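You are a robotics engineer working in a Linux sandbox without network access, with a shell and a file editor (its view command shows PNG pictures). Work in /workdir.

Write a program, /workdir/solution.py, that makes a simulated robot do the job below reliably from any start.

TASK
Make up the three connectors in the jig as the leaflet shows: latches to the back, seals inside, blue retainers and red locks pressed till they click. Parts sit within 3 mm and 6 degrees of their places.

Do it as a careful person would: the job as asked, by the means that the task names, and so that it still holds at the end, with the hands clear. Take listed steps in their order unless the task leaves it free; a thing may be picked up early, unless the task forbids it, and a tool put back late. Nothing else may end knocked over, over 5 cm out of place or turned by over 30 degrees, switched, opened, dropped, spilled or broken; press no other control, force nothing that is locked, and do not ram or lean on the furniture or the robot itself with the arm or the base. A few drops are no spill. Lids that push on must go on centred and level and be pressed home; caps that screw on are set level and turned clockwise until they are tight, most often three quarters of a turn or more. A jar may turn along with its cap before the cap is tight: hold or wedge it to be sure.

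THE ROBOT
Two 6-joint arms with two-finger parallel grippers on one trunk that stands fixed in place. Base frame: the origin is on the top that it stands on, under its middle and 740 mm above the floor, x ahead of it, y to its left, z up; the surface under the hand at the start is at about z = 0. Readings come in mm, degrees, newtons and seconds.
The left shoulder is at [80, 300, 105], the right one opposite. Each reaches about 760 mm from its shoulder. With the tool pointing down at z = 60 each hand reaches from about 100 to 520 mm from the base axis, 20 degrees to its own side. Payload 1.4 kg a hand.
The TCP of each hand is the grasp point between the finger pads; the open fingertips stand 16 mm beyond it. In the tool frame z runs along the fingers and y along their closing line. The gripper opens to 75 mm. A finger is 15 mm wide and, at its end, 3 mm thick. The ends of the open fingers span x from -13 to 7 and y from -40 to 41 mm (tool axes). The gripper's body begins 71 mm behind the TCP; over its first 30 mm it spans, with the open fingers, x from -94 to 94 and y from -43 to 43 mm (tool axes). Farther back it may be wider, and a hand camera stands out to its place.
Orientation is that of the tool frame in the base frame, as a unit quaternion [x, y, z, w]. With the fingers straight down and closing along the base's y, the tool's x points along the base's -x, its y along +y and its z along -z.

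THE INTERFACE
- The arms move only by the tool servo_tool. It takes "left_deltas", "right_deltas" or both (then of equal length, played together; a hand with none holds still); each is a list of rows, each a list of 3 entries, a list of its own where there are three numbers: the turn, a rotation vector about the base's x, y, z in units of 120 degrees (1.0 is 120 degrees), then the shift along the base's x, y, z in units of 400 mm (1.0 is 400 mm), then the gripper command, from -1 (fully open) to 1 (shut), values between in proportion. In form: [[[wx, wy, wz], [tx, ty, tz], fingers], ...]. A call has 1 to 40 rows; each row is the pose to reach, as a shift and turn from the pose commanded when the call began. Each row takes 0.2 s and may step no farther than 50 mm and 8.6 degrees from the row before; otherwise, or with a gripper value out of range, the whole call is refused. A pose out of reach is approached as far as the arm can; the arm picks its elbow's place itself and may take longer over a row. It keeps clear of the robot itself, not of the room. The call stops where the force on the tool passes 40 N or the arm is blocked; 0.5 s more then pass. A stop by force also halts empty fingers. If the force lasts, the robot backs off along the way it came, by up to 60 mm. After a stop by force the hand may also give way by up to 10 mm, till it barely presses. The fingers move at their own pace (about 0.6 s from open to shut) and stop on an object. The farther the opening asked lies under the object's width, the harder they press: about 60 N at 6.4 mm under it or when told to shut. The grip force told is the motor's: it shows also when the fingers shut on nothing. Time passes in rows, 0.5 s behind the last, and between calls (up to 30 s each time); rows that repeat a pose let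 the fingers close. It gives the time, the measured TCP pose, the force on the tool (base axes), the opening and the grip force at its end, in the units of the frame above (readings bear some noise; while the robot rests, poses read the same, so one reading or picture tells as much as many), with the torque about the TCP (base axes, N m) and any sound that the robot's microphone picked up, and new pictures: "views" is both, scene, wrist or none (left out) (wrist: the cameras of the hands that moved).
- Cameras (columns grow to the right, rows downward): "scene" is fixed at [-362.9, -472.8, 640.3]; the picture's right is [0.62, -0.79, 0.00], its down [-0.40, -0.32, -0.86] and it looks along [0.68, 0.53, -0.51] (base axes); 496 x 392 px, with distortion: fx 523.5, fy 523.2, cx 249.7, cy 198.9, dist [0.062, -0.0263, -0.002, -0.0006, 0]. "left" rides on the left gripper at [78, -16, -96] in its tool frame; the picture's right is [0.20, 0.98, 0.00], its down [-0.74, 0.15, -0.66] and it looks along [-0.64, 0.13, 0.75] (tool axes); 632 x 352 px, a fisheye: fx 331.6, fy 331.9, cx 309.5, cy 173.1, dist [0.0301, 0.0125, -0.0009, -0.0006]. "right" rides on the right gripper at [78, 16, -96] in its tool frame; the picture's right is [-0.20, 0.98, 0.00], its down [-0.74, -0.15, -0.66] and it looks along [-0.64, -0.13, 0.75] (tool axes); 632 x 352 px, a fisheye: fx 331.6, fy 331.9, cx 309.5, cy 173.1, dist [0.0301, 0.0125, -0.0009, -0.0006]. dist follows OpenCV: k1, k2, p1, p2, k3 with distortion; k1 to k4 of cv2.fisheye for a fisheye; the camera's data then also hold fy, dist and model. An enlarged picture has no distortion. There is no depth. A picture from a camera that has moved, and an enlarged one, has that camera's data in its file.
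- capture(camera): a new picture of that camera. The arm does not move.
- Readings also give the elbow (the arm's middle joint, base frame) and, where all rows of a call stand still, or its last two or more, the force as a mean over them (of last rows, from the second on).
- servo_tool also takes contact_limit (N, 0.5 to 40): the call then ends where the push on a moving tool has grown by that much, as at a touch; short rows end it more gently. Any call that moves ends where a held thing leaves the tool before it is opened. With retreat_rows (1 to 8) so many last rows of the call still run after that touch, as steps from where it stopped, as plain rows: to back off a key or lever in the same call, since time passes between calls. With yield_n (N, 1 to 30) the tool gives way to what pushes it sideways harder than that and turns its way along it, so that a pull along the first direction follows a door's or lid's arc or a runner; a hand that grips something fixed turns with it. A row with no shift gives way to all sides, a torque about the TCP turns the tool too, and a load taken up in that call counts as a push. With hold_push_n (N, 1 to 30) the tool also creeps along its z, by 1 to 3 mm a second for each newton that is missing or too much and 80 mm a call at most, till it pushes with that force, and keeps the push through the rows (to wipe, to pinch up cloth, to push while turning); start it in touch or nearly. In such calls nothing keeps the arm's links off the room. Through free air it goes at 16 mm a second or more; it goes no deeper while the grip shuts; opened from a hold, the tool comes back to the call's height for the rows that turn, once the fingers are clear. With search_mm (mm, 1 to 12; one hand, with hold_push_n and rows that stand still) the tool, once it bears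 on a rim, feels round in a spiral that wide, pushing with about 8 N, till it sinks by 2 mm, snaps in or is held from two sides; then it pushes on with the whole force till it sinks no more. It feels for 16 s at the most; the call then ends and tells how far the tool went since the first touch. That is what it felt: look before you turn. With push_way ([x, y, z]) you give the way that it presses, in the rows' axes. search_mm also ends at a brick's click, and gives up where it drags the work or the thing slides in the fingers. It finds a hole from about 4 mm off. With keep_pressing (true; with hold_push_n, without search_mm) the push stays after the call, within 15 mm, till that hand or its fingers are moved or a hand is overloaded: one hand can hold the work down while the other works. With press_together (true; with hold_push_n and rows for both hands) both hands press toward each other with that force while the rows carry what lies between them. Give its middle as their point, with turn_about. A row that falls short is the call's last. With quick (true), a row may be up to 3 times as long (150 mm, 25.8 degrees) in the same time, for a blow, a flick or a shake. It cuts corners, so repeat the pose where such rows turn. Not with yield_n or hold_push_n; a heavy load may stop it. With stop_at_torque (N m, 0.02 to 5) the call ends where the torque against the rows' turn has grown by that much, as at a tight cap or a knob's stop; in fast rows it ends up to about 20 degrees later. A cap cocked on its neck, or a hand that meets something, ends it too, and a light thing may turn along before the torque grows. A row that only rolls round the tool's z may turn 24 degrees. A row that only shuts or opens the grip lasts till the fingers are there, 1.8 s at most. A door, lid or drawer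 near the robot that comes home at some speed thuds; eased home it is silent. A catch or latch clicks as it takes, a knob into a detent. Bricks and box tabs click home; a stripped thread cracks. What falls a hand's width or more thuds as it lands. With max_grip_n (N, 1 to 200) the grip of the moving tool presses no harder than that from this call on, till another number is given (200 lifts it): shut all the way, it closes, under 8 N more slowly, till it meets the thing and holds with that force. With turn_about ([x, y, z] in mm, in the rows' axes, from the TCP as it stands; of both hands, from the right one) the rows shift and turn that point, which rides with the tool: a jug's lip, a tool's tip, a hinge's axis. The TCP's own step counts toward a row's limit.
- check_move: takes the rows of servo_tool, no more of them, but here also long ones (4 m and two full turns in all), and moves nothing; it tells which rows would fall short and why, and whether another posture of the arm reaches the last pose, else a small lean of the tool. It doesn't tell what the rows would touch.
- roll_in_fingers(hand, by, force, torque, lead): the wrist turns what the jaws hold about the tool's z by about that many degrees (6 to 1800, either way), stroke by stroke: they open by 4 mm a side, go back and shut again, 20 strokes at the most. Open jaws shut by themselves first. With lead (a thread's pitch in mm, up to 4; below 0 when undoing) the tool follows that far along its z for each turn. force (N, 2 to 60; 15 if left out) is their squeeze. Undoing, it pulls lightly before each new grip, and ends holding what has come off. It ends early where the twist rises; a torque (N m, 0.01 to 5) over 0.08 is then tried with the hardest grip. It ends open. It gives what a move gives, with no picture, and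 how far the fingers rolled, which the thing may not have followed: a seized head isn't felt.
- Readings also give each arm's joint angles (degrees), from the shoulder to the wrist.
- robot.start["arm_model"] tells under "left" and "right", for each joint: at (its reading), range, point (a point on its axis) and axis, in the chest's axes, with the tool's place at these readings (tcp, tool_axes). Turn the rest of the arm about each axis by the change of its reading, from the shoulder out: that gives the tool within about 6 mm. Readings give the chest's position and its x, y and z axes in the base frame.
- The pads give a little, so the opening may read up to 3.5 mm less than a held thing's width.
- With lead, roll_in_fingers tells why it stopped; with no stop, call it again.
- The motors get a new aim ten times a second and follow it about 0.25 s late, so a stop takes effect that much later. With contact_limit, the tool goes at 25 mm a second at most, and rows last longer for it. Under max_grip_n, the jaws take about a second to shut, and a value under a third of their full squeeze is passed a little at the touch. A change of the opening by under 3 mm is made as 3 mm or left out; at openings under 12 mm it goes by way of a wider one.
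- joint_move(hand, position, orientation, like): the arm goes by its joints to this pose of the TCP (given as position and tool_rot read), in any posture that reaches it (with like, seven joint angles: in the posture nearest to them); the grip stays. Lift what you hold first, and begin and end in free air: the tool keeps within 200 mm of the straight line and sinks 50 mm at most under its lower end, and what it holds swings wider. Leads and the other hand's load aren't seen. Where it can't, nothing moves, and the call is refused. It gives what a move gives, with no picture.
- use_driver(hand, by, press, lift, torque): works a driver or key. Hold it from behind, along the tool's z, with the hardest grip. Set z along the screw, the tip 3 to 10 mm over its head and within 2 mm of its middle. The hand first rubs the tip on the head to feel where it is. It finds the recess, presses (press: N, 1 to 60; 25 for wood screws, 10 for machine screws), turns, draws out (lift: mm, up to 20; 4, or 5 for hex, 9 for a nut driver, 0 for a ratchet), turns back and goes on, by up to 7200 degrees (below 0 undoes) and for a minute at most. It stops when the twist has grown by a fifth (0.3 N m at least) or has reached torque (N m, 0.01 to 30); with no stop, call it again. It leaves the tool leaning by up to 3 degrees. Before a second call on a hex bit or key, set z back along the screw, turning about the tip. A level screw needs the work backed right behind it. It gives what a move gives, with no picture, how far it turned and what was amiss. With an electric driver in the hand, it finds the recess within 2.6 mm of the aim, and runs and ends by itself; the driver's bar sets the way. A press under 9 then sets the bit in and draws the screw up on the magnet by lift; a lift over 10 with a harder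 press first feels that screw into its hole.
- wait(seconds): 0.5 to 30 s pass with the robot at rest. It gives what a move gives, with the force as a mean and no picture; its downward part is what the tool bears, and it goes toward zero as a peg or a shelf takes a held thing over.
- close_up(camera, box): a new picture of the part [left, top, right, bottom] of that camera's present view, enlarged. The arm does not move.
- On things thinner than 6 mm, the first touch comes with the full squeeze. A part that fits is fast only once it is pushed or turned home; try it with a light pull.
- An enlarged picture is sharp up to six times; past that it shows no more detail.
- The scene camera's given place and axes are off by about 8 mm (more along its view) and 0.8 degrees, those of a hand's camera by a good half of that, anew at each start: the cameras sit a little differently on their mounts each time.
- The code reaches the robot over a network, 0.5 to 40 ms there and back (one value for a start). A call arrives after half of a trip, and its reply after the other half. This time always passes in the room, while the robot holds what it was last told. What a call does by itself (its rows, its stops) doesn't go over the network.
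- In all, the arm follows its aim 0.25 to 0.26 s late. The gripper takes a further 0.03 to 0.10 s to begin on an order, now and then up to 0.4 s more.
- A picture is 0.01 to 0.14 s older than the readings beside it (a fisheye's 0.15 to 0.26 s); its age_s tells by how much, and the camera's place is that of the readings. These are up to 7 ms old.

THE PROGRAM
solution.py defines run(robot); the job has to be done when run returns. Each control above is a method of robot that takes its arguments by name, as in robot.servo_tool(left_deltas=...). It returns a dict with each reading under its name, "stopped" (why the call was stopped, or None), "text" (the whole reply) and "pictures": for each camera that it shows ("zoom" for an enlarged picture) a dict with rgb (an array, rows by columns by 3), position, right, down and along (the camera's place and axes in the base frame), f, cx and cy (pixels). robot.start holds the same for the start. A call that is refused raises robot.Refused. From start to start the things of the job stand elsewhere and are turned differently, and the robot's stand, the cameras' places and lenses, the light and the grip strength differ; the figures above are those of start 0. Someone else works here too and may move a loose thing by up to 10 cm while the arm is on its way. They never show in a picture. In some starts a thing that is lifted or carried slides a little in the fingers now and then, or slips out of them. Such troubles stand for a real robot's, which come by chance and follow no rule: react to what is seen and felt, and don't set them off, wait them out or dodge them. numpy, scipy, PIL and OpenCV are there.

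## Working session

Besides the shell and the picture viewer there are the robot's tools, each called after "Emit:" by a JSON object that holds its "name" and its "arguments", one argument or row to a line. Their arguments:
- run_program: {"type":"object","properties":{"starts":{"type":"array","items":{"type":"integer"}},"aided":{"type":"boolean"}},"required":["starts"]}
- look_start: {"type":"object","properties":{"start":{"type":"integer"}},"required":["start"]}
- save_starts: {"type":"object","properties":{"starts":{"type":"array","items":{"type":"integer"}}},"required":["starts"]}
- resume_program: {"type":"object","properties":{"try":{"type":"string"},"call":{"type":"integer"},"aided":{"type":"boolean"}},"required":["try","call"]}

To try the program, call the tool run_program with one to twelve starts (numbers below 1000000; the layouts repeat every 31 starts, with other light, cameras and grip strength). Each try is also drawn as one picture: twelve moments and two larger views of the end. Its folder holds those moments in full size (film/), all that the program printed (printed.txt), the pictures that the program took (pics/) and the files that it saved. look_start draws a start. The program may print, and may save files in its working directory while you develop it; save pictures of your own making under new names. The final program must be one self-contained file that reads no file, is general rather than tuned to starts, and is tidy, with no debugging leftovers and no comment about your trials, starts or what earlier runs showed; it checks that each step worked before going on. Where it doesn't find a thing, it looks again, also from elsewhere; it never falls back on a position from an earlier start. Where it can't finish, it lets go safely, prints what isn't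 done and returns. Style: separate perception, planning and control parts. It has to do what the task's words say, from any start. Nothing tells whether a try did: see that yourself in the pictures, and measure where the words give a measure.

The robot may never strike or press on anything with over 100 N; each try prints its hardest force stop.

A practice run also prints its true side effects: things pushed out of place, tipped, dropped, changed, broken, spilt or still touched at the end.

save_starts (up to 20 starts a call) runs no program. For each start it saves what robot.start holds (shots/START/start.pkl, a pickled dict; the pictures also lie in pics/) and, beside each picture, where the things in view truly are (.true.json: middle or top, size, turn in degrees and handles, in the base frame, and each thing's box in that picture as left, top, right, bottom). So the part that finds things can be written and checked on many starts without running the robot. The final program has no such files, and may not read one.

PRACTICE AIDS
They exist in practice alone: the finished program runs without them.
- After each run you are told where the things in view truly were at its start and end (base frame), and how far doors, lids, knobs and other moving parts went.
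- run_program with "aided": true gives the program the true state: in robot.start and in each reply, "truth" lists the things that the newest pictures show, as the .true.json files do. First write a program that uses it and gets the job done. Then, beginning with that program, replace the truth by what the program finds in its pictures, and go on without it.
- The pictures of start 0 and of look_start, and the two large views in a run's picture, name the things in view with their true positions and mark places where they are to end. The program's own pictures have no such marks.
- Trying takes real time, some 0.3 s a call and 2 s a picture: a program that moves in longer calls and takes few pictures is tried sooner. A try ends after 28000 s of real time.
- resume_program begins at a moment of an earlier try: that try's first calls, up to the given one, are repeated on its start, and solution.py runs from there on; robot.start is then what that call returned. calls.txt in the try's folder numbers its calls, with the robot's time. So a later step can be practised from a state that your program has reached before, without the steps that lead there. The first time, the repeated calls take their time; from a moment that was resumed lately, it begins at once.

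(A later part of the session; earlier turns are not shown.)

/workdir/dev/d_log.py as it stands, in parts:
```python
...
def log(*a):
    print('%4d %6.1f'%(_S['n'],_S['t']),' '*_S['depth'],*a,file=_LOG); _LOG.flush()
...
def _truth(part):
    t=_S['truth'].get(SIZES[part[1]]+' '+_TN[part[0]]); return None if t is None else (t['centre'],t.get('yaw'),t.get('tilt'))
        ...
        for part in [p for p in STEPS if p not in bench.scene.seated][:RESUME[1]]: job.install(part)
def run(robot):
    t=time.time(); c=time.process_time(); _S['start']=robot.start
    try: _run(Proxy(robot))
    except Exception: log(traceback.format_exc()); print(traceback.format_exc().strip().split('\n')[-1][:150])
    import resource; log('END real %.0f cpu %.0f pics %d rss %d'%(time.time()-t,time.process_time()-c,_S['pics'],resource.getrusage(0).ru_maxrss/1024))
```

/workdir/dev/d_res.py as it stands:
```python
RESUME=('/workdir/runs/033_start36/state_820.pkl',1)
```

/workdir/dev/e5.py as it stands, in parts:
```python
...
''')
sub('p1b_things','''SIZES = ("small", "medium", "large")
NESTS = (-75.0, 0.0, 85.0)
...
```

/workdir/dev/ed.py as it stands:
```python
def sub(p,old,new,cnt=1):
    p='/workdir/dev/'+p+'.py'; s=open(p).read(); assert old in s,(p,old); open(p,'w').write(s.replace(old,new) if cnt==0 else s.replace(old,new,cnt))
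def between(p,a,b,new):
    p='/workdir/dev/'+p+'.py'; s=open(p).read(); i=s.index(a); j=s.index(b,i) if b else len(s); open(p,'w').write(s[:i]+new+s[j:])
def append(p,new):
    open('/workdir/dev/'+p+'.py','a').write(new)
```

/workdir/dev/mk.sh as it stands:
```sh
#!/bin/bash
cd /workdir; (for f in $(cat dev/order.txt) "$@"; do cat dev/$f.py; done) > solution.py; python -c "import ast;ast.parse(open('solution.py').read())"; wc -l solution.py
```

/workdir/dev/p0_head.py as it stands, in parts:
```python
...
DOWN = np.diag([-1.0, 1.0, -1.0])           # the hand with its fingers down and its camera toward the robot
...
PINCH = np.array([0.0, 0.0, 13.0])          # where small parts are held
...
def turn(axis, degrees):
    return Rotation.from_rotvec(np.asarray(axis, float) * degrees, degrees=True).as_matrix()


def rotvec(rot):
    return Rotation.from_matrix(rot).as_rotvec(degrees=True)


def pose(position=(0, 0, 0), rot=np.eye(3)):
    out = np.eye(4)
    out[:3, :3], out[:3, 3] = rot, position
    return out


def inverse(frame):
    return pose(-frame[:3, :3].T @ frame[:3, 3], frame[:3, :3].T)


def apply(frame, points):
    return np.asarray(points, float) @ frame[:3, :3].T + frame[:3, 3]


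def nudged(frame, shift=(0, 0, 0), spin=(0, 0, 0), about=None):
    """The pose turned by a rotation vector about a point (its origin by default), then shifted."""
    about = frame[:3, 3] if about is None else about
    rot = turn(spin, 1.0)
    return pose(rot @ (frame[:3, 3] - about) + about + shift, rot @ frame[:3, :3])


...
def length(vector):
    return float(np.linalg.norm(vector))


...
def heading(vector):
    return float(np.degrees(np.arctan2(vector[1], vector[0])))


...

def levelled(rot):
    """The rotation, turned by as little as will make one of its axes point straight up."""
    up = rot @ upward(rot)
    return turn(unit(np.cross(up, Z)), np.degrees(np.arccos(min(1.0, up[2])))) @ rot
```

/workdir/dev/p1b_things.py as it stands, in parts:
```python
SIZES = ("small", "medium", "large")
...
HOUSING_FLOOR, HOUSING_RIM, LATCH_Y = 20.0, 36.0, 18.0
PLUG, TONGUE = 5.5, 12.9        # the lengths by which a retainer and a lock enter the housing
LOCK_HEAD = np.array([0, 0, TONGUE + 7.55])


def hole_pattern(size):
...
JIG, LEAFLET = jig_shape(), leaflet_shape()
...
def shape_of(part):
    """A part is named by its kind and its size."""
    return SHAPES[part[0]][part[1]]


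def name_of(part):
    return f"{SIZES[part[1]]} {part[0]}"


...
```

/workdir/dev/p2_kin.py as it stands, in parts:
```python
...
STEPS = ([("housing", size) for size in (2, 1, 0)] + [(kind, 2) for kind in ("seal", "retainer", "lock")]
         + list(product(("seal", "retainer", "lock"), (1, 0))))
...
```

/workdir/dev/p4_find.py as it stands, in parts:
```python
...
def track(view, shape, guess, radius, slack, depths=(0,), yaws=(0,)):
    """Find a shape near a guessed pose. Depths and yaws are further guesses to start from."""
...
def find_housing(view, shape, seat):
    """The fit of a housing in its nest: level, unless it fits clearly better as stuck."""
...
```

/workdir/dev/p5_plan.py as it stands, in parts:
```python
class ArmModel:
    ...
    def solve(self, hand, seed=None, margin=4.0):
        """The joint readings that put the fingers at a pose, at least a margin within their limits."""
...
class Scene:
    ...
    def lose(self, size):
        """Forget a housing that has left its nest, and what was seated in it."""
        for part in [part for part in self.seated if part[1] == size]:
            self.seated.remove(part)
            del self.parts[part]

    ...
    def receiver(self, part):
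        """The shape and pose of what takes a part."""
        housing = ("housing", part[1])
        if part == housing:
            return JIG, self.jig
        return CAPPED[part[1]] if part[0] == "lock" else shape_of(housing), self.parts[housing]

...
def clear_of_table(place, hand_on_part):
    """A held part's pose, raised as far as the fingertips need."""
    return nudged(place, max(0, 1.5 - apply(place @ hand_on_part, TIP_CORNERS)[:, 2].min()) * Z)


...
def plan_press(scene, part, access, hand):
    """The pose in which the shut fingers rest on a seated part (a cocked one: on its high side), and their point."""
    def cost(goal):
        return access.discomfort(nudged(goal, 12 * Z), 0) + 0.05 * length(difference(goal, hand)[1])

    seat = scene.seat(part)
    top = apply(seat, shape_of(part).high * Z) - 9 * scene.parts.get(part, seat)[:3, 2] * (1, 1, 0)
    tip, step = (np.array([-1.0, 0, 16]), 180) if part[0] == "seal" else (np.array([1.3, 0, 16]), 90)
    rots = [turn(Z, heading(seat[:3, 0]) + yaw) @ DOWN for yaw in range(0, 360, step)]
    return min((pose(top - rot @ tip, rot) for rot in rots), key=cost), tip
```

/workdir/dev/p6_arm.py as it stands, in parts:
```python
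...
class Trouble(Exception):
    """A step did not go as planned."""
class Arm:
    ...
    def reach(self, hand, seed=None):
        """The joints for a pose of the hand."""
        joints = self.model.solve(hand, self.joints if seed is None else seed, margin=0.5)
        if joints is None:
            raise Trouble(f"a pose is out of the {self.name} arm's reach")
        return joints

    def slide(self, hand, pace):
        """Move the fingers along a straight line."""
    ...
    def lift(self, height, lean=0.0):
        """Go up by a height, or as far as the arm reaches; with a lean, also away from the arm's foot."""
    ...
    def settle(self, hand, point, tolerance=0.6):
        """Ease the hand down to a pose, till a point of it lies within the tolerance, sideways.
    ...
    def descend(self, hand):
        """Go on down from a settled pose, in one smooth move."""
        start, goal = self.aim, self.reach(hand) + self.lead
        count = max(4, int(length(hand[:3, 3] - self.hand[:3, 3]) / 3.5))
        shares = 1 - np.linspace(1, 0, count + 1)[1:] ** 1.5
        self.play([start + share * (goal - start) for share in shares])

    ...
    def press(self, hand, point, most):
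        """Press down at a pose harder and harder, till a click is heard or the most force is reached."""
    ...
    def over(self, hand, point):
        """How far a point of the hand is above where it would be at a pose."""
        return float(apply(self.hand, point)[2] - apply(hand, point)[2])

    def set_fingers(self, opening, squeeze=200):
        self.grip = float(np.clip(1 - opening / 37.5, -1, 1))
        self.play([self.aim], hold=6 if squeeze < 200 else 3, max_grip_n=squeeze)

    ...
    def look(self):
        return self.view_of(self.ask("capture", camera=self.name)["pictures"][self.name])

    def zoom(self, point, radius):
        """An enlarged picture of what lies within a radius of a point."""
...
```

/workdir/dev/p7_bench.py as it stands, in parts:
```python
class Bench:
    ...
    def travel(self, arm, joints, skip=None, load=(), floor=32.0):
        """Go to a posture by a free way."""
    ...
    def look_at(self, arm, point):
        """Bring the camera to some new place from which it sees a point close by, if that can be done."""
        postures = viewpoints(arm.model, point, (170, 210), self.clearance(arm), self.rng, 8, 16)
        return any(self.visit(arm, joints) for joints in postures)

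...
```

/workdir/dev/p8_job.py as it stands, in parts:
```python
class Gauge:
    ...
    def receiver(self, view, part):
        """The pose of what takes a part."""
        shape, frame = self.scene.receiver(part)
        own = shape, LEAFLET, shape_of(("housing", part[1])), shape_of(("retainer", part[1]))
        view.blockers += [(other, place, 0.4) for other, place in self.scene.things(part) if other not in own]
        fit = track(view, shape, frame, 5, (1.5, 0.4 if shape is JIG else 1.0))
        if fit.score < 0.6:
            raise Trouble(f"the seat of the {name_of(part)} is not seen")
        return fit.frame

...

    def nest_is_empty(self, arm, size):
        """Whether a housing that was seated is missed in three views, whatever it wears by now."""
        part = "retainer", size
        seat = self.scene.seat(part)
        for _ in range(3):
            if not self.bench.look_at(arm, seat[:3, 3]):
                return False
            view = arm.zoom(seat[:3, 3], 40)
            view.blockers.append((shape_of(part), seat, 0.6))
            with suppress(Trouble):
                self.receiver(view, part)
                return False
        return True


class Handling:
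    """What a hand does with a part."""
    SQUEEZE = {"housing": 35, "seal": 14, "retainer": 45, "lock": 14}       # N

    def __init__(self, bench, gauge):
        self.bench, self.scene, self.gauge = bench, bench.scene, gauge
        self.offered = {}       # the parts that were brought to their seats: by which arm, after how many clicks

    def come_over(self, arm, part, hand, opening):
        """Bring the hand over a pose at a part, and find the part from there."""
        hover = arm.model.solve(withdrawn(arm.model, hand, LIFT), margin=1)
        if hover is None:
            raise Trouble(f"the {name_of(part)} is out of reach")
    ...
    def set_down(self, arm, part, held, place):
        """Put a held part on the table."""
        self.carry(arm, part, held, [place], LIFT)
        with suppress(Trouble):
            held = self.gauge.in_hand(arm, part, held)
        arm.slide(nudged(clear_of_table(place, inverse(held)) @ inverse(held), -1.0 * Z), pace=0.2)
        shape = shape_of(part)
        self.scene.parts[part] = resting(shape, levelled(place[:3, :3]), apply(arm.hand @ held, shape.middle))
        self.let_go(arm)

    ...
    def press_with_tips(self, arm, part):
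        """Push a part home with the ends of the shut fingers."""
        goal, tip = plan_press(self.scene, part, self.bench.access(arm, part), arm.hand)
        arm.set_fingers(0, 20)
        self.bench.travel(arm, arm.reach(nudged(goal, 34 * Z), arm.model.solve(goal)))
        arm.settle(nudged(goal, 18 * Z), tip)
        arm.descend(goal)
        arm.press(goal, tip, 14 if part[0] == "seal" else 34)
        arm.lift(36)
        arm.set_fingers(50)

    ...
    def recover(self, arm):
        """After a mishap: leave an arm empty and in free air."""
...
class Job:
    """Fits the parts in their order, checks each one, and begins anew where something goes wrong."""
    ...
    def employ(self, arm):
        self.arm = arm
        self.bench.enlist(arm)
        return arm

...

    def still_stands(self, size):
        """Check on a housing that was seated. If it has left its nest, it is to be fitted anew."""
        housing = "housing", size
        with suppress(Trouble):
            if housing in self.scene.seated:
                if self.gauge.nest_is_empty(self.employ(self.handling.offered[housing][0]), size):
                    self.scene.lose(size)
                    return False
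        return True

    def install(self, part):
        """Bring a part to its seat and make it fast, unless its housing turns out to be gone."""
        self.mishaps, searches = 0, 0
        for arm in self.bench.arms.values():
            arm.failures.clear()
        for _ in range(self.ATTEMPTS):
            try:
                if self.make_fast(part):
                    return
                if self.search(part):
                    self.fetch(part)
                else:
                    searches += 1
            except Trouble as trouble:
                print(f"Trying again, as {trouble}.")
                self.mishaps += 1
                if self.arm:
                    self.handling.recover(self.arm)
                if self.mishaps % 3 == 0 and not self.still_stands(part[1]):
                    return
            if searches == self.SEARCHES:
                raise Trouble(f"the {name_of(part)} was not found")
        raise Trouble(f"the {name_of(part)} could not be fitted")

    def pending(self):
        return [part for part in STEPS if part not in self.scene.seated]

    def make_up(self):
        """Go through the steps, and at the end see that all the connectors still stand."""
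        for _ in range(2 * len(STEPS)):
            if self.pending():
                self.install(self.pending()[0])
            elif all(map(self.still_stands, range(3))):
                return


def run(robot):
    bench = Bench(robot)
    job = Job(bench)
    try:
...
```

```bash
cd /workdir/dev; cat > e8.py <<'EOF'
from ed import *
sub('p8_job','''        fit = track(view, shape, frame, 5, (1.5, 0.4 if shape is JIG else 1.0))
''','''        fit = track(view, JIG, frame, 5, (1.5, 0.4)) if shape is JIG else find_housing(view, shape, frame)
''')
between('p8_job','    def nest_is_empty(','class Handling:','''    def sight_housing(self, arm, size):
        """The pose of a housing that was seated, whatever it wears by now. None if several views miss it."""
        part = "retainer", size
        seat = self.scene.seat(part)
        nearby = length(apply(arm.hand, PINCH) - seat[:3, 3]) < 70
        for attempt in range(0 if nearby else 1, 4):
            if attempt and not self.bench.look_at(arm, seat[:3, 3]):
                raise Trouble(f"the {SIZES[size]} nest can't be looked at")
            view = arm.zoom(seat[:3, 3], 40)
            view.blockers.append((shape_of(part), seat, 0.6))
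            with suppress(Trouble):
                return self.receiver(view, part)
        return None


''')
sub('p8_job','''    SQUEEZE = {"housing": 35, "seal": 14, "retainer": 45, "lock": 14}       # N
''','''    SQUEEZE = {"housing": 35, "seal": 14, "retainer": 45, "lock": 14}       # N
    HARDEST_PRESS = {"housing": 22, "seal": 14, "retainer": 34, "lock": 34}
''')
sub('p8_job','''arm.press(goal, tip, 14 if part[0] == "seal" else 34)''','''arm.press(goal, tip, self.HARDEST_PRESS[part[0]])''')
between('p8_job','    def still_stands(','    def install(','''    def straighten(self, size):
        """Press a seated housing level if it sticks cocked. Tells whether it is in its nest at all."""
        housing, retainer = ("housing", size), ("retainer", size)
        arm = self.employ(self.handling.offered[housing][0])
        for _ in range(4):
            frame = self.gauge.sight_housing(arm, size)
            if frame is None or lean_of(frame) < 3.5:
                return frame is not None
            self.handling.press_with_tips(arm, retainer if retainer in self.scene.seated else housing)
        raise Trouble(f"the {name_of(housing)} sticks cocked in its nest")

    def still_stands(self, size):
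        """Check on a housing that was seated. If it has left its nest, it is to be fitted anew."""
        try:
            if ("housing", size) in self.scene.seated and not self.straighten(size):
                self.scene.lose(size)
                return False
        except Trouble as trouble:
            print(f"The {SIZES[size]} connector is in doubt, as {trouble}.")
            self.handling.recover(self.arm)
        return True

''')
between('p8_job','    def make_up(','def run(','''    def make_up(self):
        """Go through the steps. Check on the connector after each, and on all three at the end."""
        for _ in range(2 * len(STEPS)):
            if self.pending():
                part = self.pending()[0]
                self.install(part)
                self.still_stands(part[1])
            elif all(map(self.still_stands, range(3))):
                return


''')
sub('p0_head','''def levelled(rot):''','''def lean_of(frame):
    return float(np.degrees(np.arccos(min(1.0, frame[2, 2]))))


def levelled(rot):''')
sub('p5_plan','''    top = apply(seat, shape_of(part).high * Z) - 9 * scene.parts.get(part, seat)[:3, 2] * (1, 1, 0)
''','''    spot = LATCH_ROOT if part[0] == "housing" else shape_of(part).high * Z
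    top = apply(seat, spot) - 9 * scene.parts.get(part, seat)[:3, 2] * (1, 1, 0)
''')
sub('p1b_things','''LOCK_HEAD = np.array([0, 0, TONGUE + 7.55])
''','''LOCK_HEAD = np.array([0, 0, TONGUE + 7.55])
LATCH_ROOT = np.array([0, 12.0, HOUSING_RIM])       # where a housing's rim is broad enough to press on
''')
sub('p8_job','''        arm.slide(nudged(clear_of_table(place, inverse(held)) @ inverse(held), -1.0 * Z), pace=0.2)
''','''        goal = nudged(clear_of_table(place, inverse(held)) @ inverse(held), -1.0 * Z)
        arm.slide(goal, pace=0.2)
        if arm.over(goal, PINCH) > 12:
            arm.failures.append(goal)
            raise Trouble(f"something lies where the {name_of(part)} was to be put down")
''')
EOF
python e8.py; cd ..; for f in runs/03[0-8]_start*/log.txt; do grep -H -B1 "> let_go" $f | grep "= slide" ; done | sed 's/  */ /g; s/\[ /[/' | awk '{gsub(/[\[\]]/,""); if ($7>3.5) print $1,$2,$7}'; sed -n '/^class Access/,/^def /p' dev/p5_plan.py;  sed -n '/^def plan_parking/,/^def plan_[a-oq-z]/p' dev/p5_plan.py
```

```text
runs/037_start36/log.txt- 565 3.77
class Access:
    """Judges poses of one hand. failures are poses that went wrong."""

    def __init__(self, model, obstacles, failures):
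        self.model, self.obstacles, self.failures = model, obstacles, failures

    def discomfort(self, hand, opening, lift=LIFT, tolerance=0.0):
        """How awkward it is to come down to a pose of the hand; infinite where that can't be done."""
        joints, cost = None, 0.0
        for height, least in ((0, 0.5), (lift / 3, 1.0), (lift, 3.0)):
            joints = self.model.solve(withdrawn(self.model, hand, height), joints, margin=2.5 - tolerance)
            if joints is None:
                return np.inf
            balls = self.model.balls(joints, opening)
            gap = self.obstacles.clearance(balls, table=False)
            over_table = (balls[:, 2] - balls[:, 3] * np.where(balls[:, 3] > 3, 1.2, -1)).min()
            if gap < least - tolerance or over_table < -2 * tolerance:
                return np.inf
            leeway = self.model.leeway(joints, opening)
            if leeway < LEEWAY - 2 * tolerance:
                return np.inf
            freedom = self.model.freedom(joints)
            cost = max(cost, 8 * max(0, 3 - gap) + 1.5 * max(0, 12 - freedom) + 6 * max(0, LEEWAY + 9 - leeway))
        for shift, spin in (difference(hand, failure) for failure in self.failures):
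            cost += 15 * (length(shift) < 40) + 30 * (max(length(shift), length(spin)) < 15)
        radius = length(hand[:2, 3] - self.model.base[:2])
        return cost + 0.1 * max(0, radius - 350) + 0.1 * max(0, 210 - radius)

    def closes(self, hand, grasp):
        """Whether the fingers meet nothing on their way to the part."""
        stages = (hand_balls(round(opening)) for opening in np.arange(grasp.width, grasp.opening, 8))
        return all(self.obstacles.clearance(np.c_[apply(hand, balls[:, :3]), balls[:, 3]], table=False) > 0
                   for balls in stages)

    def blindness(self, hand, points):
        """The share of some points that things hide from the camera, at a pose of the hand."""
        rays = unit(apply(hand, self.model.camera_on_hand[:3, 3]) - points)
        along = points[:, None] + rays[:, None] * np.arange(6, 90, 6)[:, None]
        inside = self.obstacles.distances(along.reshape(-1, 3)).min(axis=0) < 0
        return float(inside.reshape(len(points), -1).any(axis=1).mean())


def near_body(point, bases):
def plan_parking(scene, part, held, hand, access, opening):
    """A free place on the table for a held part, on the face that is nearest to being down."""
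    shape, rot, plans = shape_of(part), levelled((hand @ held)[:3, :3]), []
    for spot in sorted(free_spots(scene, access), key=lambda spot: length(spot - hand[:3, 3])):
        for yaw in range(-180, 180, 30) if len(plans) < 40 else ():
            place = clear_of_table(resting(shape, turn(Z, yaw) @ rot, spot), inverse(held))
            way = length(spot - hand[:3, 3]) + abs(yaw)
            cost = access.discomfort(place @ inverse(held), opening + 12) + 0.05 * way
            plans += [(cost, place)] if np.isfinite(cost) else []
    return cheapest(plans)


def plan_press(scene, part, access, hand):
    """The pose in which the shut fingers rest on a seated part (a cocked one: on its high side), and their point."""
    def cost(goal):
        return access.discomfort(nudged(goal, 12 * Z), 0) + 0.05 * length(difference(goal, hand)[1])

    seat = scene.seat(part)
    spot = LATCH_ROOT if part[0] == "housing" else shape_of(part).high * Z
    top = apply(seat, spot) - 9 * scene.parts.get(part, seat)[:3, 2] * (1, 1, 0)
    tip, step = (np.array([-1.0, 0, 16]), 180) if part[0] == "seal" else (np.array([1.3, 0, 16]), 90)
    rots = [turn(Z, heading(seat[:3, 0]) + yaw) @ DOWN for yaw in range(0, 360, step)]
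    return min((pose(top - rot @ tip, rot) for rot in rots), key=cost), tip
```

```bash
cd /workdir; for f in runs/03[0-8]_start*/log.txt; do grep -B1 "> let_go" $f | grep "= slide" | sed 's/  */ /g; s/\[ /[/' | awk -v f=$f '{gsub(/[\[\]]/,""); if ($7>3.5) print f,$1,$7}'; done
cat > dev/d_exp.py <<'EOF'

def _cock(job,size,side):
    log('SABOTAGE cock',size,side)
    arm=job.arm; sc=job.scene; h=('housing',size); seat=sc.seat(h); wide=26+10*size
    rot=min((turn(Z,heading(seat[:3,0])+y)@DOWN for y in (90,270)),key=lambda r:length(rotvec(r@DOWN.T)))
    hand=pose(apply(seat,(0,0,31))-rot@PINCH,rot)
    arm.set_fingers(wide+20); job.bench.travel(arm,arm.reach(nudged(hand,40*Z),arm.model.solve(hand)))
    arm.settle(nudged(hand,24*Z),PINCH); arm.descend(hand)
    arm.slide(nudged(hand,side*17*seat[:3,0]),0.15); arm.slide(hand,0.15); arm.lift(42); arm.set_fingers(50)
    arm.look(); log('SABOTAGED',_truth(h))
_mf=Job.make_fast
def _mf2(self,part):
    if part==('housing',1) and part in self.handling.offered and not _S.get('s1'):
        _S['s1']=1; _cock(self,1,1)
    return _mf(self,part)
Job.make_fast=_mf2
_ss=Job.still_stands
def _ss2(self,size):
    done=[p for p in STEPS if p in self.scene.seated]
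    if done[-1] in (('housing',0),('seal',2),('lock',2),('retainer',1),('lock',0)) and not _S.get(done[-1]):
        _S[done[-1]]=1; _cock(self,size,1 if done[-1][0]=='seal' else -1)
    r=_ss(self,size); log('   after',_truth(('housing',size))); return r
Job.still_stands=_ss2
EOF
dev/mk.sh d_log d_exp; python dev/unused.py | head
```

```text
runs/032_start18/log.txt 261 4.14
runs/037_start47/log.txt 486 3.65
runs/038_start34/log.txt 671 25.71
runs/038_start41/log.txt 462 4.03
runs/038_start44/log.txt 563 35.24
runs/038_start46/log.txt 920 28.82
runs/038_start48/log.txt 437 23.14
2472 solution.py
once: ['__len__', '__getattr__']
consts: []
unused loft signs
unused finish most
unused track radius
unused track yaws
unused track middle
unused identify place
unused find_again view
unused find_again radius
```

Emit:
{"name": "run_program", "arguments": {
  "starts": [46,31,40],
  "aided": true
}}

```text
start 46: the program ran to its end; ended at 1052 s after 760 calls; force stops 0; side effects: none; picture: runs/039_start46/film.png
truly, at the start (base frame, mm): small connector housing middle [380.0, 346.0, 18.0], turned 74.0 degrees; small wire seal middle [339.0, 216.0, 5.0], turned 83.0 degrees; medium connector housing middle [457.0, 456.0, 18.0], turned 152.0 degrees; medium wire seal middle [201.0, 106.0, 5.0], turned -121.0 degrees; large connector housing middle [253.0, 363.0, 18.0], turned 34.0 degrees; large wire seal middle [197.0, 286.0, 5.0], turned 91.0 degrees; small retainer middle [268.0, -170.0, 7.0], turned 156.0 degrees; small latch lock middle [317.0, 289.0, 5.0], turned 80.0 degrees; medium retainer middle [155.0, -114.0, 7.0], turned 51.0 degrees; medium latch lock middle [214.0, 451.0, 5.0], turned -47.0 degrees; large retainer middle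 [123.0, 27.0, 7.0], turned 139.0 degrees; large latch lock middle [384.0, 277.0, 5.0], turned -170.0 degrees; brake hub middle [308.0, -375.0, 9.0], turned -180.0 degrees; yellow wire reel middle [315.0, -458.0, 23.0], turned 180.0 degrees; blue wire reel middle [226.0, -375.0, 23.0], turned -180.0 degrees; brake hub middle [371.0, -512.0, 9.0], turned -180.0 degrees
truly, at the end (base frame, mm): small connector housing middle [282.0, 230.0, 31.0], turned -90.0 degrees; medium connector housing middle [282.0, 155.0, 31.0], turned -90.0 degrees; large connector housing middle [282.0, 70.0, 31.0], turned -90.0 degrees; small retainer middle [275.0, 230.0, 50.0], turned -90.0 degrees; small latch lock middle [293.0, 230.0, 50.0], turned 92.0 degrees; medium retainer middle [275.0, 155.0, 50.0], turned 90.0 degrees; medium latch lock middle [293.0, 155.0, 50.0], turned 91.0 degrees; large retainer middle [275.0, 70.0, 50.0], turned 91.0 degrees; large latch lock middle [293.0, 70.0, 50.0], turned 91.0 degrees; blue wire reel middle [226.0, -375.0, 23.0], turned -180.0 degrees; white wire reel middle [226.0, -464.0, 23.0], turned -180.0 degrees; brake hub middle [308.0, -375.0, 9.0], turned -180.0 degrees; yellow wire reel middle [315.0, -458.0, 23.0], turned 180.0 degrees; brake hub middle [371.0, -512.0, 9.0], turned -180.0 degrees; brake hub middle [371.0, -585.0, 9.0], turned -180.0 degrees; wire guide middle [368.0, -658.0, 30.0], turned -90.0 degrees
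Trying again, as the medium housing is no longer where it was.
All three connectors are made up.

start 31: the program ran to its end; ended at 1112 s after 832 calls; force stops 0; side effects: none; picture: runs/039_start31/film.png
truly, at the start (base frame, mm): small connector housing middle [207.0, 123.0, 18.0], turned -84.0 degrees; small wire seal middle [302.0, 362.0, 5.0], turned -124.0 degrees; medium connector housing middle [162.0, 229.0, 18.0], turned 140.0 degrees; medium wire seal middle [266.0, -21.0, 5.0], turned -155.0 degrees; large connector housing middle [202.0, 495.0, 18.0], turned 40.0 degrees; large wire seal middle [243.0, 340.0, 5.0], turned 104.0 degrees; small retainer middle [117.0, -21.0, 7.0], turned -87.0 degrees; small latch lock middle [365.0, 207.0, 5.0], turned -3.0 degrees; medium retainer middle [339.0, -54.0, 7.0], turned -47.0 degrees; medium latch lock middle [281.0, -77.0, 5.0], turned -16.0 degrees; large retainer middle [236.0, -153.0, 7.0], turned -16.0 degrees; large latch lock middle [362.0, -151.0, 5.0], turned 119.0 degrees; brake hub middle [308.0, -375.0, 9.0], turned -180.0 degrees; leaflet middle [567.0, 173.0, 133.0], turned -91.0 degrees; yellow wire reel middle [315.0, -458.0, 23.0], turned 180.0 degrees; blue wire reel middle [226.0, -375.0, 23.0], turned -180.0 degrees
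truly, at the end (base frame, mm): small connector housing middle [282.0, 230.0, 31.0], turned -90.0 degrees; medium connector housing middle [282.0, 155.0, 31.0], turned -90.0 degrees; large connector housing middle [282.0, 70.0, 31.0], turned -90.0 degrees; small retainer middle [275.0, 230.0, 50.0], turned -89.0 degrees; small latch lock middle [293.0, 230.0, 50.0], turned 90.0 degrees; medium retainer middle [275.0, 155.0, 50.0], turned -90.0 degrees; medium latch lock middle [293.0, 155.0, 50.0], turned 91.0 degrees; large retainer middle [275.0, 70.0, 50.0], turned -89.0 degrees; large latch lock middle [293.0, 70.0, 50.0], turned 91.0 degrees; blue wire reel middle [226.0, -375.0, 23.0], turned -180.0 degrees; white wire reel middle [226.0, -464.0, 23.0], turned -180.0 degrees; brake hub middle [308.0, -375.0, 9.0], turned -180.0 degrees; yellow wire reel middle [315.0, -458.0, 23.0], turned 180.0 degrees; brake hub middle [371.0, -512.0, 9.0], turned -180.0 degrees; brake hub middle [371.0, -585.0, 9.0], turned -180.0 degrees; wire guide middle [368.0, -658.0, 30.0], turned -90.0 degrees
All three connectors are made up.

start 40: the program ran to its end; ended at 1078 s after 756 calls; force stops 0; side effects: none; picture: runs/039_start40/film.png
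truly, at the start (base frame, mm): small connector housing middle [367.0, 532.0, 18.0], turned -63.0 degrees; small wire seal middle [205.0, 217.0, 5.0], turned -177.0 degrees; medium connector housing middle [272.0, 400.0, 18.0], turned 22.0 degrees; medium wire seal middle [415.0, 376.0, 5.0], turned -98.0 degrees; large connector housing middle [373.0, 301.0, 18.0], turned 169.0 degrees; large wire seal middle [155.0, 258.0, 5.0], turned 84.0 degrees; small retainer middle [386.0, 81.0, 7.0], turned 0.0 degrees; small latch lock middle [318.0, 276.0, 5.0], turned -1.0 degrees; medium retainer middle [203.0, -71.0, 7.0], turned -19.0 degrees; medium latch lock middle [361.0, 361.0, 5.0], turned 11.0 degrees; large retainer middle [323.0, -74.0, 7.0], turned 113.0 degrees; large latch lock middle [212.0, 73.0, 5.0], turned -16.0 degrees; brake hub middle [308.0, -325.0, 9.0], turned -180.0 degrees; yellow wire reel middle [315.0, -408.0, 23.0], turned 180.0 degrees; blue wire reel middle [226.0, -325.0, 23.0], turned -180.0 degrees; brake hub middle [371.0, -462.0, 9.0], turned -180.0 degrees
truly, at the end (base frame, mm): small connector housing middle [282.0, 280.0, 31.0], turned -90.0 degrees; medium connector housing middle [282.0, 205.0, 31.0], turned -90.0 degrees; large connector housing middle [282.0, 120.0, 31.0], turned -90.0 degrees; small retainer middle [275.0, 280.0, 50.0], turned 90.0 degrees; small latch lock middle [293.0, 280.0, 50.0], turned 90.0 degrees; medium retainer middle [275.0, 205.0, 50.0], turned 90.0 degrees; medium latch lock middle [293.0, 205.0, 50.0], turned 91.0 degrees; large retainer middle [275.0, 120.0, 50.0], turned -90.0 degrees; large latch lock middle [293.0, 120.0, 50.0], turned 91.0 degrees; white wire reel middle [226.0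, -414.0, 23.0], turned -180.0 degrees; blue wire reel middle [226.0, -325.0, 23.0], turned -180.0 degrees; yellow wire reel middle [315.0, -408.0, 23.0], turned 180.0 degrees; brake hub middle [308.0, -325.0, 9.0], turned -180.0 degrees; brake hub middle [371.0, -462.0, 9.0], turned -180.0 degrees; brake hub middle [371.0, -535.0, 9.0], turned -180.0 degrees; wire guide middle [368.0, -608.0, 30.0], turned -90.0 degrees
Trying again, as a finger came down on something at the large lock.
Trying again, as the medium retainer is no longer where it was.
Trying again, as there is less room at the small retainer than it seemed.
Trying again, as another one was taken for the medium lock.
All three connectors are made up.
```

```bash
cd /workdir; for s in 46 31 40; do echo == $s; grep -E "SABOTAGE|after|press_with_tips left \((housing|retainer)|< sight_housing|TROUBLE" runs/039_start$s/log.txt | sed 's/  */ /g' | cut -c1-130 | grep -v "sight_housing.*z\[ *-\?0\.\(0[012]\)\? \+-\?0\.\(0[012]\)\? \+1"; done
```

```text
== 46
 166 175.0 after ([282.0, 70.0, 31.0], -90.0, 0)
 170 182.7 # TROUBLE the medium housing is no longer where it was
 217 252.6 SABOTAGE cock 1 1
 227 266.1 SABOTAGED ([282.0, 155.0, 31.0], -90.0, 0)
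 229 266.1 after ([282.0, 155.0, 31.0], -90.0, 0)
 257 311.6 SABOTAGE cock 0 -1
 269 333.7 SABOTAGED ([282.0, 230.0, 31.0], -90.0, 0)
 270 333.7 after ([282.0, 230.0, 31.0], -90.0, 0)
 311 393.1 SABOTAGE cock 2 1
 321 408.1 SABOTAGED ([282.0, 70.0, 31.0], -90.0, 0)
 322 408.1 after ([282.0, 70.0, 31.0], -90.0, 0)
 351 445.4 after ([282.0, 70.0, 31.0], -90.0, 0)
 418 554.0 SABOTAGE cock 2 -1
 431 579.3 SABOTAGED ([282.0, 70.0, 31.0], -90.0, 0)
 432 579.3 after ([282.0, 70.0, 31.0], -90.0, 0)
 457 610.0 after ([282.0, 155.0, 31.0], -90.0, 0)
 483 642.2 after ([282.0, 230.0, 31.0], -90.0, 0)
 516 691.8 SABOTAGE cock 1 -1
 528 711.1 SABOTAGED ([282.0, 155.0, 31.0], -90.0, 0)
 529 711.1 after ([282.0, 155.0, 31.0], -90.0, 0)
 590 801.4 after ([282.0, 230.0, 31.0], -90.0, 0)
 666 918.9 after ([282.0, 155.0, 31.0], -90.0, 0)
 737 1022.3 SABOTAGE cock 0 -1
 747 1036.3 SABOTAGED ([282.0, 230.0, 31.0], -90.0, 0)
 748 1036.3 after ([282.0, 230.0, 31.0], -90.0, 0)
 749 1036.3 after ([282.0, 230.0, 31.0], -90.0, 0)
 753 1041.3 after ([282.0, 155.0, 31.0], -90.0, 0)
 757 1044.6 after ([282.0, 70.0, 31.0], -90.0, 0)
== 31
 181 201.7 after ([282.0, 70.0, 31.0], -90.0, 0)
 202 236.9 SABOTAGE cock 1 1
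 213 253.7 SABOTAGED ([282.0, 155.0, 31.0], -90.0, 0)
 215 253.7 after ([282.0, 155.0, 31.0], -90.0, 0)
 244 293.6 SABOTAGE cock 0 -1
 254 308.6 SABOTAGED ([282.0, 230.0, 31.0], -90.0, 0)
 255 308.6 after ([282.0, 230.0, 31.0], -90.0, 0)
 280 344.0 SABOTAGE cock 2 1
 293 367.2 SABOTAGED ([282.0, 70.0, 31.0], -90.0, 0)
 294 367.2 after ([282.0, 70.0, 31.0], -90.0, 0)
 345 444.6 after ([282.0, 70.0, 31.0], -89.0, 0)
 509 638.4 SABOTAGE cock 2 -1
 519 653.7 SABOTAGED ([282.0, 70.0, 31.0], -90.0, 0)
 520 653.7 after ([282.0, 70.0, 31.0], -90.0, 0)
 545 687.7 after ([282.0, 155.0, 31.0], -90.0, 0)
 568 716.3 after ([282.0, 230.0, 31.0], -90.0, 0)
 595 752.5 SABOTAGE cock 1 -1
 607 772.5 SABOTAGED ([282.0, 155.0, 31.0], -90.0, 0)
 608 772.5 after ([282.0, 155.0, 31.0], -90.0, 0)
 656 838.5 after ([282.0, 230.0, 31.0], -90.0, 0)
 746 988.2 after ([282.0, 155.0, 31.0], -90.0, 0)
 806 1076.3 SABOTAGE cock 0 -1
 819 1098.0 SABOTAGED ([282.0, 230.0, 31.0], -90.0, 0)
 820 1098.0 after ([282.0, 230.0, 31.0], -90.0, 0)
 821 1098.0 after ([282.0, 230.0, 31.0], -90.0, 0)
 825 1102.6 after ([282.0, 155.0, 31.0], -90.0, 0)
 829 1106.9 after ([282.0, 70.0, 31.0], -90.0, 0)
== 40
 144 175.9 after ([282.0, 120.0, 31.0], -90.0, 0)
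 170 220.2 SABOTAGE cock 1 1
 181 236.7 SABOTAGED ([282.0, 205.0, 31.0], -90.0, 0)
 183 236.7 after ([282.0, 205.0, 31.0], -90.0, 0)
 210 275.9 SABOTAGE cock 0 -1
 221 293.1 SABOTAGED ([282.0, 280.0, 31.0], -90.0, 0)
 222 293.1 after ([282.0, 280.0, 31.0], -90.0, 0)
 267 365.0 SABOTAGE cock 2 1
 277 379.8 SABOTAGED ([282.0, 120.0, 31.0], -90.0, 0)
 278 379.8 after ([282.0, 120.0, 31.0], -90.0, 0)
 316 438.2 after ([282.0, 120.0, 31.0], -90.0, 0)
 322 450.2 # TROUBLE a finger came down on something at the large lock
 401 573.1 SABOTAGE cock 2 -1
 413 593.6 SABOTAGED ([282.0, 120.0, 31.0], -90.0, 0)
 414 593.6 after ([282.0, 120.0, 31.0], -90.0, 0)
 444 635.3 after ([282.0, 205.0, 31.0], -90.0, 0)
 468 669.3 after ([282.0, 280.0, 31.0], -90.0, 0)
 482 693.7 # TROUBLE the medium retainer is no longer where it was
 519 741.5 SABOTAGE cock 1 -1
 530 758.4 SABOTAGED ([282.0, 205.0, 31.0], -90.0, 0)
 531 758.4 after ([282.0, 205.0, 31.0], -90.0, 0)
 535 764.6 # TROUBLE there is less room at the small retainer than it seemed
 594 848.1 after ([282.0, 280.0, 31.0], -90.0, 0)
 616 879.9 # TROUBLE another one was taken for the medium lock
 674 961.2 after ([282.0, 205.0, 31.0], -90.0, 0)
 731 1043.8 SABOTAGE cock 0 -1
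 743 1063.3 SABOTAGED ([282.0, 280.0, 31.0], -90.0, 0)
 744 1063.3 after ([282.0, 280.0, 31.0], -90.0, 0)
 745 1063.3 after ([282.0, 280.0, 31.0], -90.0, 0)
 749 1068.6 after ([282.0, 205.0, 31.0], -90.0, 0)
 753 1071.0 after ([282.0, 120.0, 31.0], -90.0, 0)
```

```bash
cd /workdir; ls runs/038_start38/state_3*; cat > dev/d_exp.py <<'EOF'

def experiment(job):
    arm=job.bench.arms['left']; size=RESUME[1]; arm.look(); log('before',_truth(('housing',size))); print('before',_truth(('housing',size)))
    r=job.still_stands(size); arm.look(); log('after',r,_truth(('housing',size))); print('after',_truth(('housing',size)),_truth(('seal',size)))
EOF
echo "RESUME=('/workdir/runs/038_start46/state_423.pkl',2)" > dev/d_res.py; dev/mk.sh d_res d_log d_exp
```

```text
runs/038_start38/state_336.pkl
runs/038_start38/state_379.pkl
2454 solution.py
```

Emit:
{"name": "resume_program", "arguments": {
  "try": "038_start46",
  "call": 423,
  "aided": true
}}

```text
start 46: the program ran to its end; ended at 556 s after 20 calls; force stops 0; side effects: none; picture: runs/040_start46/film.png
truly, at the start (base frame, mm): small connector housing middle [380.0, 346.0, 18.0], turned 74.0 degrees; small wire seal middle [339.0, 216.0, 5.0], turned 83.0 degrees; medium connector housing middle [457.0, 456.0, 18.0], turned 152.0 degrees; medium wire seal middle [201.0, 106.0, 5.0], turned -121.0 degrees; large connector housing middle [253.0, 363.0, 18.0], turned 34.0 degrees; large wire seal middle [197.0, 286.0, 5.0], turned 91.0 degrees; small retainer middle [268.0, -170.0, 7.0], turned 156.0 degrees; small latch lock middle [317.0, 289.0, 5.0], turned 80.0 degrees; medium retainer middle [155.0, -114.0, 7.0], turned 51.0 degrees; medium latch lock middle [214.0, 451.0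, 5.0], turned -47.0 degrees; large retainer middle [123.0, 27.0, 7.0], turned 139.0 degrees; large latch lock middle [384.0, 277.0, 5.0], turned -170.0 degrees; brake hub middle [308.0, -375.0, 9.0], turned -180.0 degrees; yellow wire reel middle [315.0, -458.0, 23.0], turned 180.0 degrees; blue wire reel middle [226.0, -375.0, 23.0], turned -180.0 degrees; brake hub middle [371.0, -512.0, 9.0], turned -180.0 degrees
truly, at the end (base frame, mm): small connector housing middle [282.0, 230.0, 31.0], turned -90.0 degrees; small wire seal middle [339.0, 216.0, 5.0], turned 83.0 degrees; medium connector housing middle [282.0, 154.0, 32.0], turned -90.0 degrees; medium wire seal middle [201.0, 106.0, 5.0], turned -121.0 degrees; large connector housing middle [282.0, 70.0, 31.0], turned -90.0 degrees; large wire seal middle [275.0, 69.0, 38.0], turned 90.0 degrees; small retainer middle [268.0, -170.0, 7.0], turned 156.0 degrees; small latch lock middle [317.0, 289.0, 5.0], turned 80.0 degrees; medium retainer middle [155.0, -114.0, 7.0], turned 51.0 degrees; medium latch lock middle [214.0, 451.0, 5.0], turned -47.0 degrees; large retainer middle [123.0, 27.0, 7.0], turned 139.0 degrees; large latch lock middle [384.0, 277.0, 5.0], turned -170.0 degrees; blue wire reel middle [226.0, -375.0, 23.0], turned -180.0 degrees; white wire reel middle [226.0, -464.0, 23.0], turned -180.0 degrees; brake hub middle [308.0, -375.0, 9.0], turned -180.0 degrees; yellow wire reel middle [315.0, -458.0, 23.0], turned 180.0 degrees
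before ([282.0, 69.0, 33.0], -90.0, 7)
after ([282.0, 70.0, 31.0], -90.0, 0) ([275.0, 69.0, 38.0], 90.0, 0)
```

```bash
cd /workdir; sed 's/  */ /g' runs/040_start46/log.txt | cut -c1-170; echo "RESUME=('/workdir/runs/038_start46/state_423.pkl',1)" > dev/d_res.py; dev/mk.sh d_res d_log d_exp
```

```text
 424 0.0 before ([282.0, 69.0, 33.0], -90.0, 7)
 424 0.0 > still_stands 2
 424 0.0 > straighten 2
 424 0.0 > sight_housing left 2
 425 0.0 ov1 track housing2 Fit(0.65/143 <[273.5 69.4 13.9] yaw-90.1 z[-0.01 -0.04 1. ]>)
 425 0.0 ov2 track housing2 Fit(0.38/130 <[272.7 65.7 14.7] yaw-89.8 z[0. 0.09 1. ]>)
 425 0.0 ov3 track housing2 Fit(0.98/144 <[272.3 72.2 15.4] yaw-90.0 z[-0. -0.12 0.99]>)
 425 0.0 < sight_housing <[272.3 72.2 15.4] yaw-90.0 z[-0. -0.12 0.99]>
 425 0.0 > press_with_tips left (housing, 2)
 426 531.0 = set_fingers P [272. 73. 89.8] F [0.65, -0.35, -1.95] w 0.0 15.3
 432 542.3 = settle [-0.4 0. 0.11] [ 0.1 -0.31 -0.11] P [286.8 71.6 69.6] F [0.7, 0.4, 2.1] w 0.0 14.8
 433 544.1 = descend [-0.2 -0.2 1.08] [ 0.09 -0.54 -0.1 ] P [287.1 71.4 52.6] F [1.0, 0.8, 3.4] w 0.0 14.9
 434 545.4 = push [ 0.18 -0.23 0.66] [ 0.31 -0.66 -0.09] P [287.5 71.4 52.2] F [1.1, 0.7, 9.4] w 0.0 14.9
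 435 546.5 = push [ 0.39 -0.12 0.75] [ 0.31 -0.66 -0.09] P [287.7 71.5 52.3] F [0.4, 1.0, 11.9] w 0.0 15.7
 436 547.6 = push [ 0.61 -0.09 0.55] [ 0.21 -0.54 0.02] P [287.9 71.5 52. ] F [-0.6, 1.4, 15.8] w 0.0 14.7
 437 548.8 = push [0.81 0.01 0.28] [ 0.2 -0.66 0.02] P [288.1 71.6 51.8] F [1.5, -0.8, 20.3] w 0.0 15.1
 438 549.9 = push [1.31 0.11 0.05] [ 0.32 -0.66 0.02] P [288.6 71.7 51.6] F [-2.4, 2.0, 23.0] w 0.0 15.3
 439 552.4 = push [-1.22 -0.42 1.1 ] [-0.12 0.12 -0.12] P [287.4 71.3 52.7] F [-0.6, 1.4, 3.7] w 0.0 15.7
 440 554.4 = lift P [285.9 72.4 86.3] F [-0.2, 0.4, -2.8] w 0.0 15.3
 441 555.9 = set_fingers P [285.8 72. 87.4] F [0.11, 0.81, -1.87] w 49.9 0.1
 441 555.9 > sight_housing left 2
 442 555.9 ov4 track housing2 Fit(0.97/112 <[272.6 70.8 12.7] yaw-90.0 z[ 0. -0. 1.]>)
 442 555.9 < sight_housing <[272.6 70.8 12.7] yaw-90.0 z[ 0. -0. 1.]>
 442 555.9 < straighten True
 442 555.9 < still_stands True
 443 555.9 after True ([282.0, 70.0, 31.0], -90.0, 0)
 443 555.9 END real 59 cpu 1 pics 4 rss 142
2454 solution.py
```

Emit:
{"name": "resume_program", "arguments": {
  "try": "038_start46",
  "call": 423,
  "aided": true
}}

```text
start 46: the program ran to its end; ended at 550 s after 20 calls; force stops 0; side effects: none; picture: runs/041_start46/film.png
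truly, at the start (base frame, mm): small connector housing middle [380.0, 346.0, 18.0], turned 74.0 degrees; small wire seal middle [339.0, 216.0, 5.0], turned 83.0 degrees; medium connector housing middle [457.0, 456.0, 18.0], turned 152.0 degrees; medium wire seal middle [201.0, 106.0, 5.0], turned -121.0 degrees; large connector housing middle [253.0, 363.0, 18.0], turned 34.0 degrees; large wire seal middle [197.0, 286.0, 5.0], turned 91.0 degrees; small retainer middle [268.0, -170.0, 7.0], turned 156.0 degrees; small latch lock middle [317.0, 289.0, 5.0], turned 80.0 degrees; medium retainer middle [155.0, -114.0, 7.0], turned 51.0 degrees; medium latch lock middle [214.0, 451.0, 5.0], turned -47.0 degrees; large retainer middle [123.0, 27.0, 7.0], turned 139.0 degrees; large latch lock middle [384.0, 277.0, 5.0], turned -170.0 degrees; brake hub middle [308.0, -375.0, 9.0], turned -180.0 degrees; yellow wire reel middle [315.0, -458.0, 23.0], turned 180.0 degrees; blue wire reel middle [226.0, -375.0, 23.0], turned -180.0 degrees; brake hub middle [371.0, -512.0, 9.0], turned -180.0 degrees
truly, at the end (base frame, mm): small connector housing middle [282.0, 230.0, 31.0], turned -90.0 degrees; small wire seal middle [339.0, 216.0, 5.0], turned 83.0 degrees; medium connector housing middle [282.0, 155.0, 31.0], turned -90.0 degrees; medium wire seal middle [201.0, 106.0, 5.0], turned -121.0 degrees; large connector housing middle [282.0, 69.0, 33.0], turned -90.0 degrees; large wire seal middle [275.0, 68.0, 40.0], turned 90.0 degrees; small retainer middle [268.0, -170.0, 7.0], turned 156.0 degrees; small latch lock middle [317.0, 289.0, 5.0], turned 80.0 degrees; medium retainer middle [155.0, -114.0, 7.0], turned 51.0 degrees; medium latch lock middle [214.0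, 451.0, 5.0], turned -47.0 degrees; large retainer middle [123.0, 27.0, 7.0], turned 139.0 degrees; large latch lock middle [384.0, 277.0, 5.0], turned -170.0 degrees; blue wire reel middle [226.0, -375.0, 23.0], turned -180.0 degrees; white wire reel middle [226.0, -464.0, 23.0], turned -180.0 degrees; brake hub middle [308.0, -375.0, 9.0], turned -180.0 degrees; yellow wire reel middle [315.0, -458.0, 23.0], turned 180.0 degrees
before ([282.0, 154.0, 32.0], -90.0, 6)
after ([282.0, 155.0, 31.0], -90.0, 0) ([201.0, 106.0, 5.0], -121.0, 0)
```

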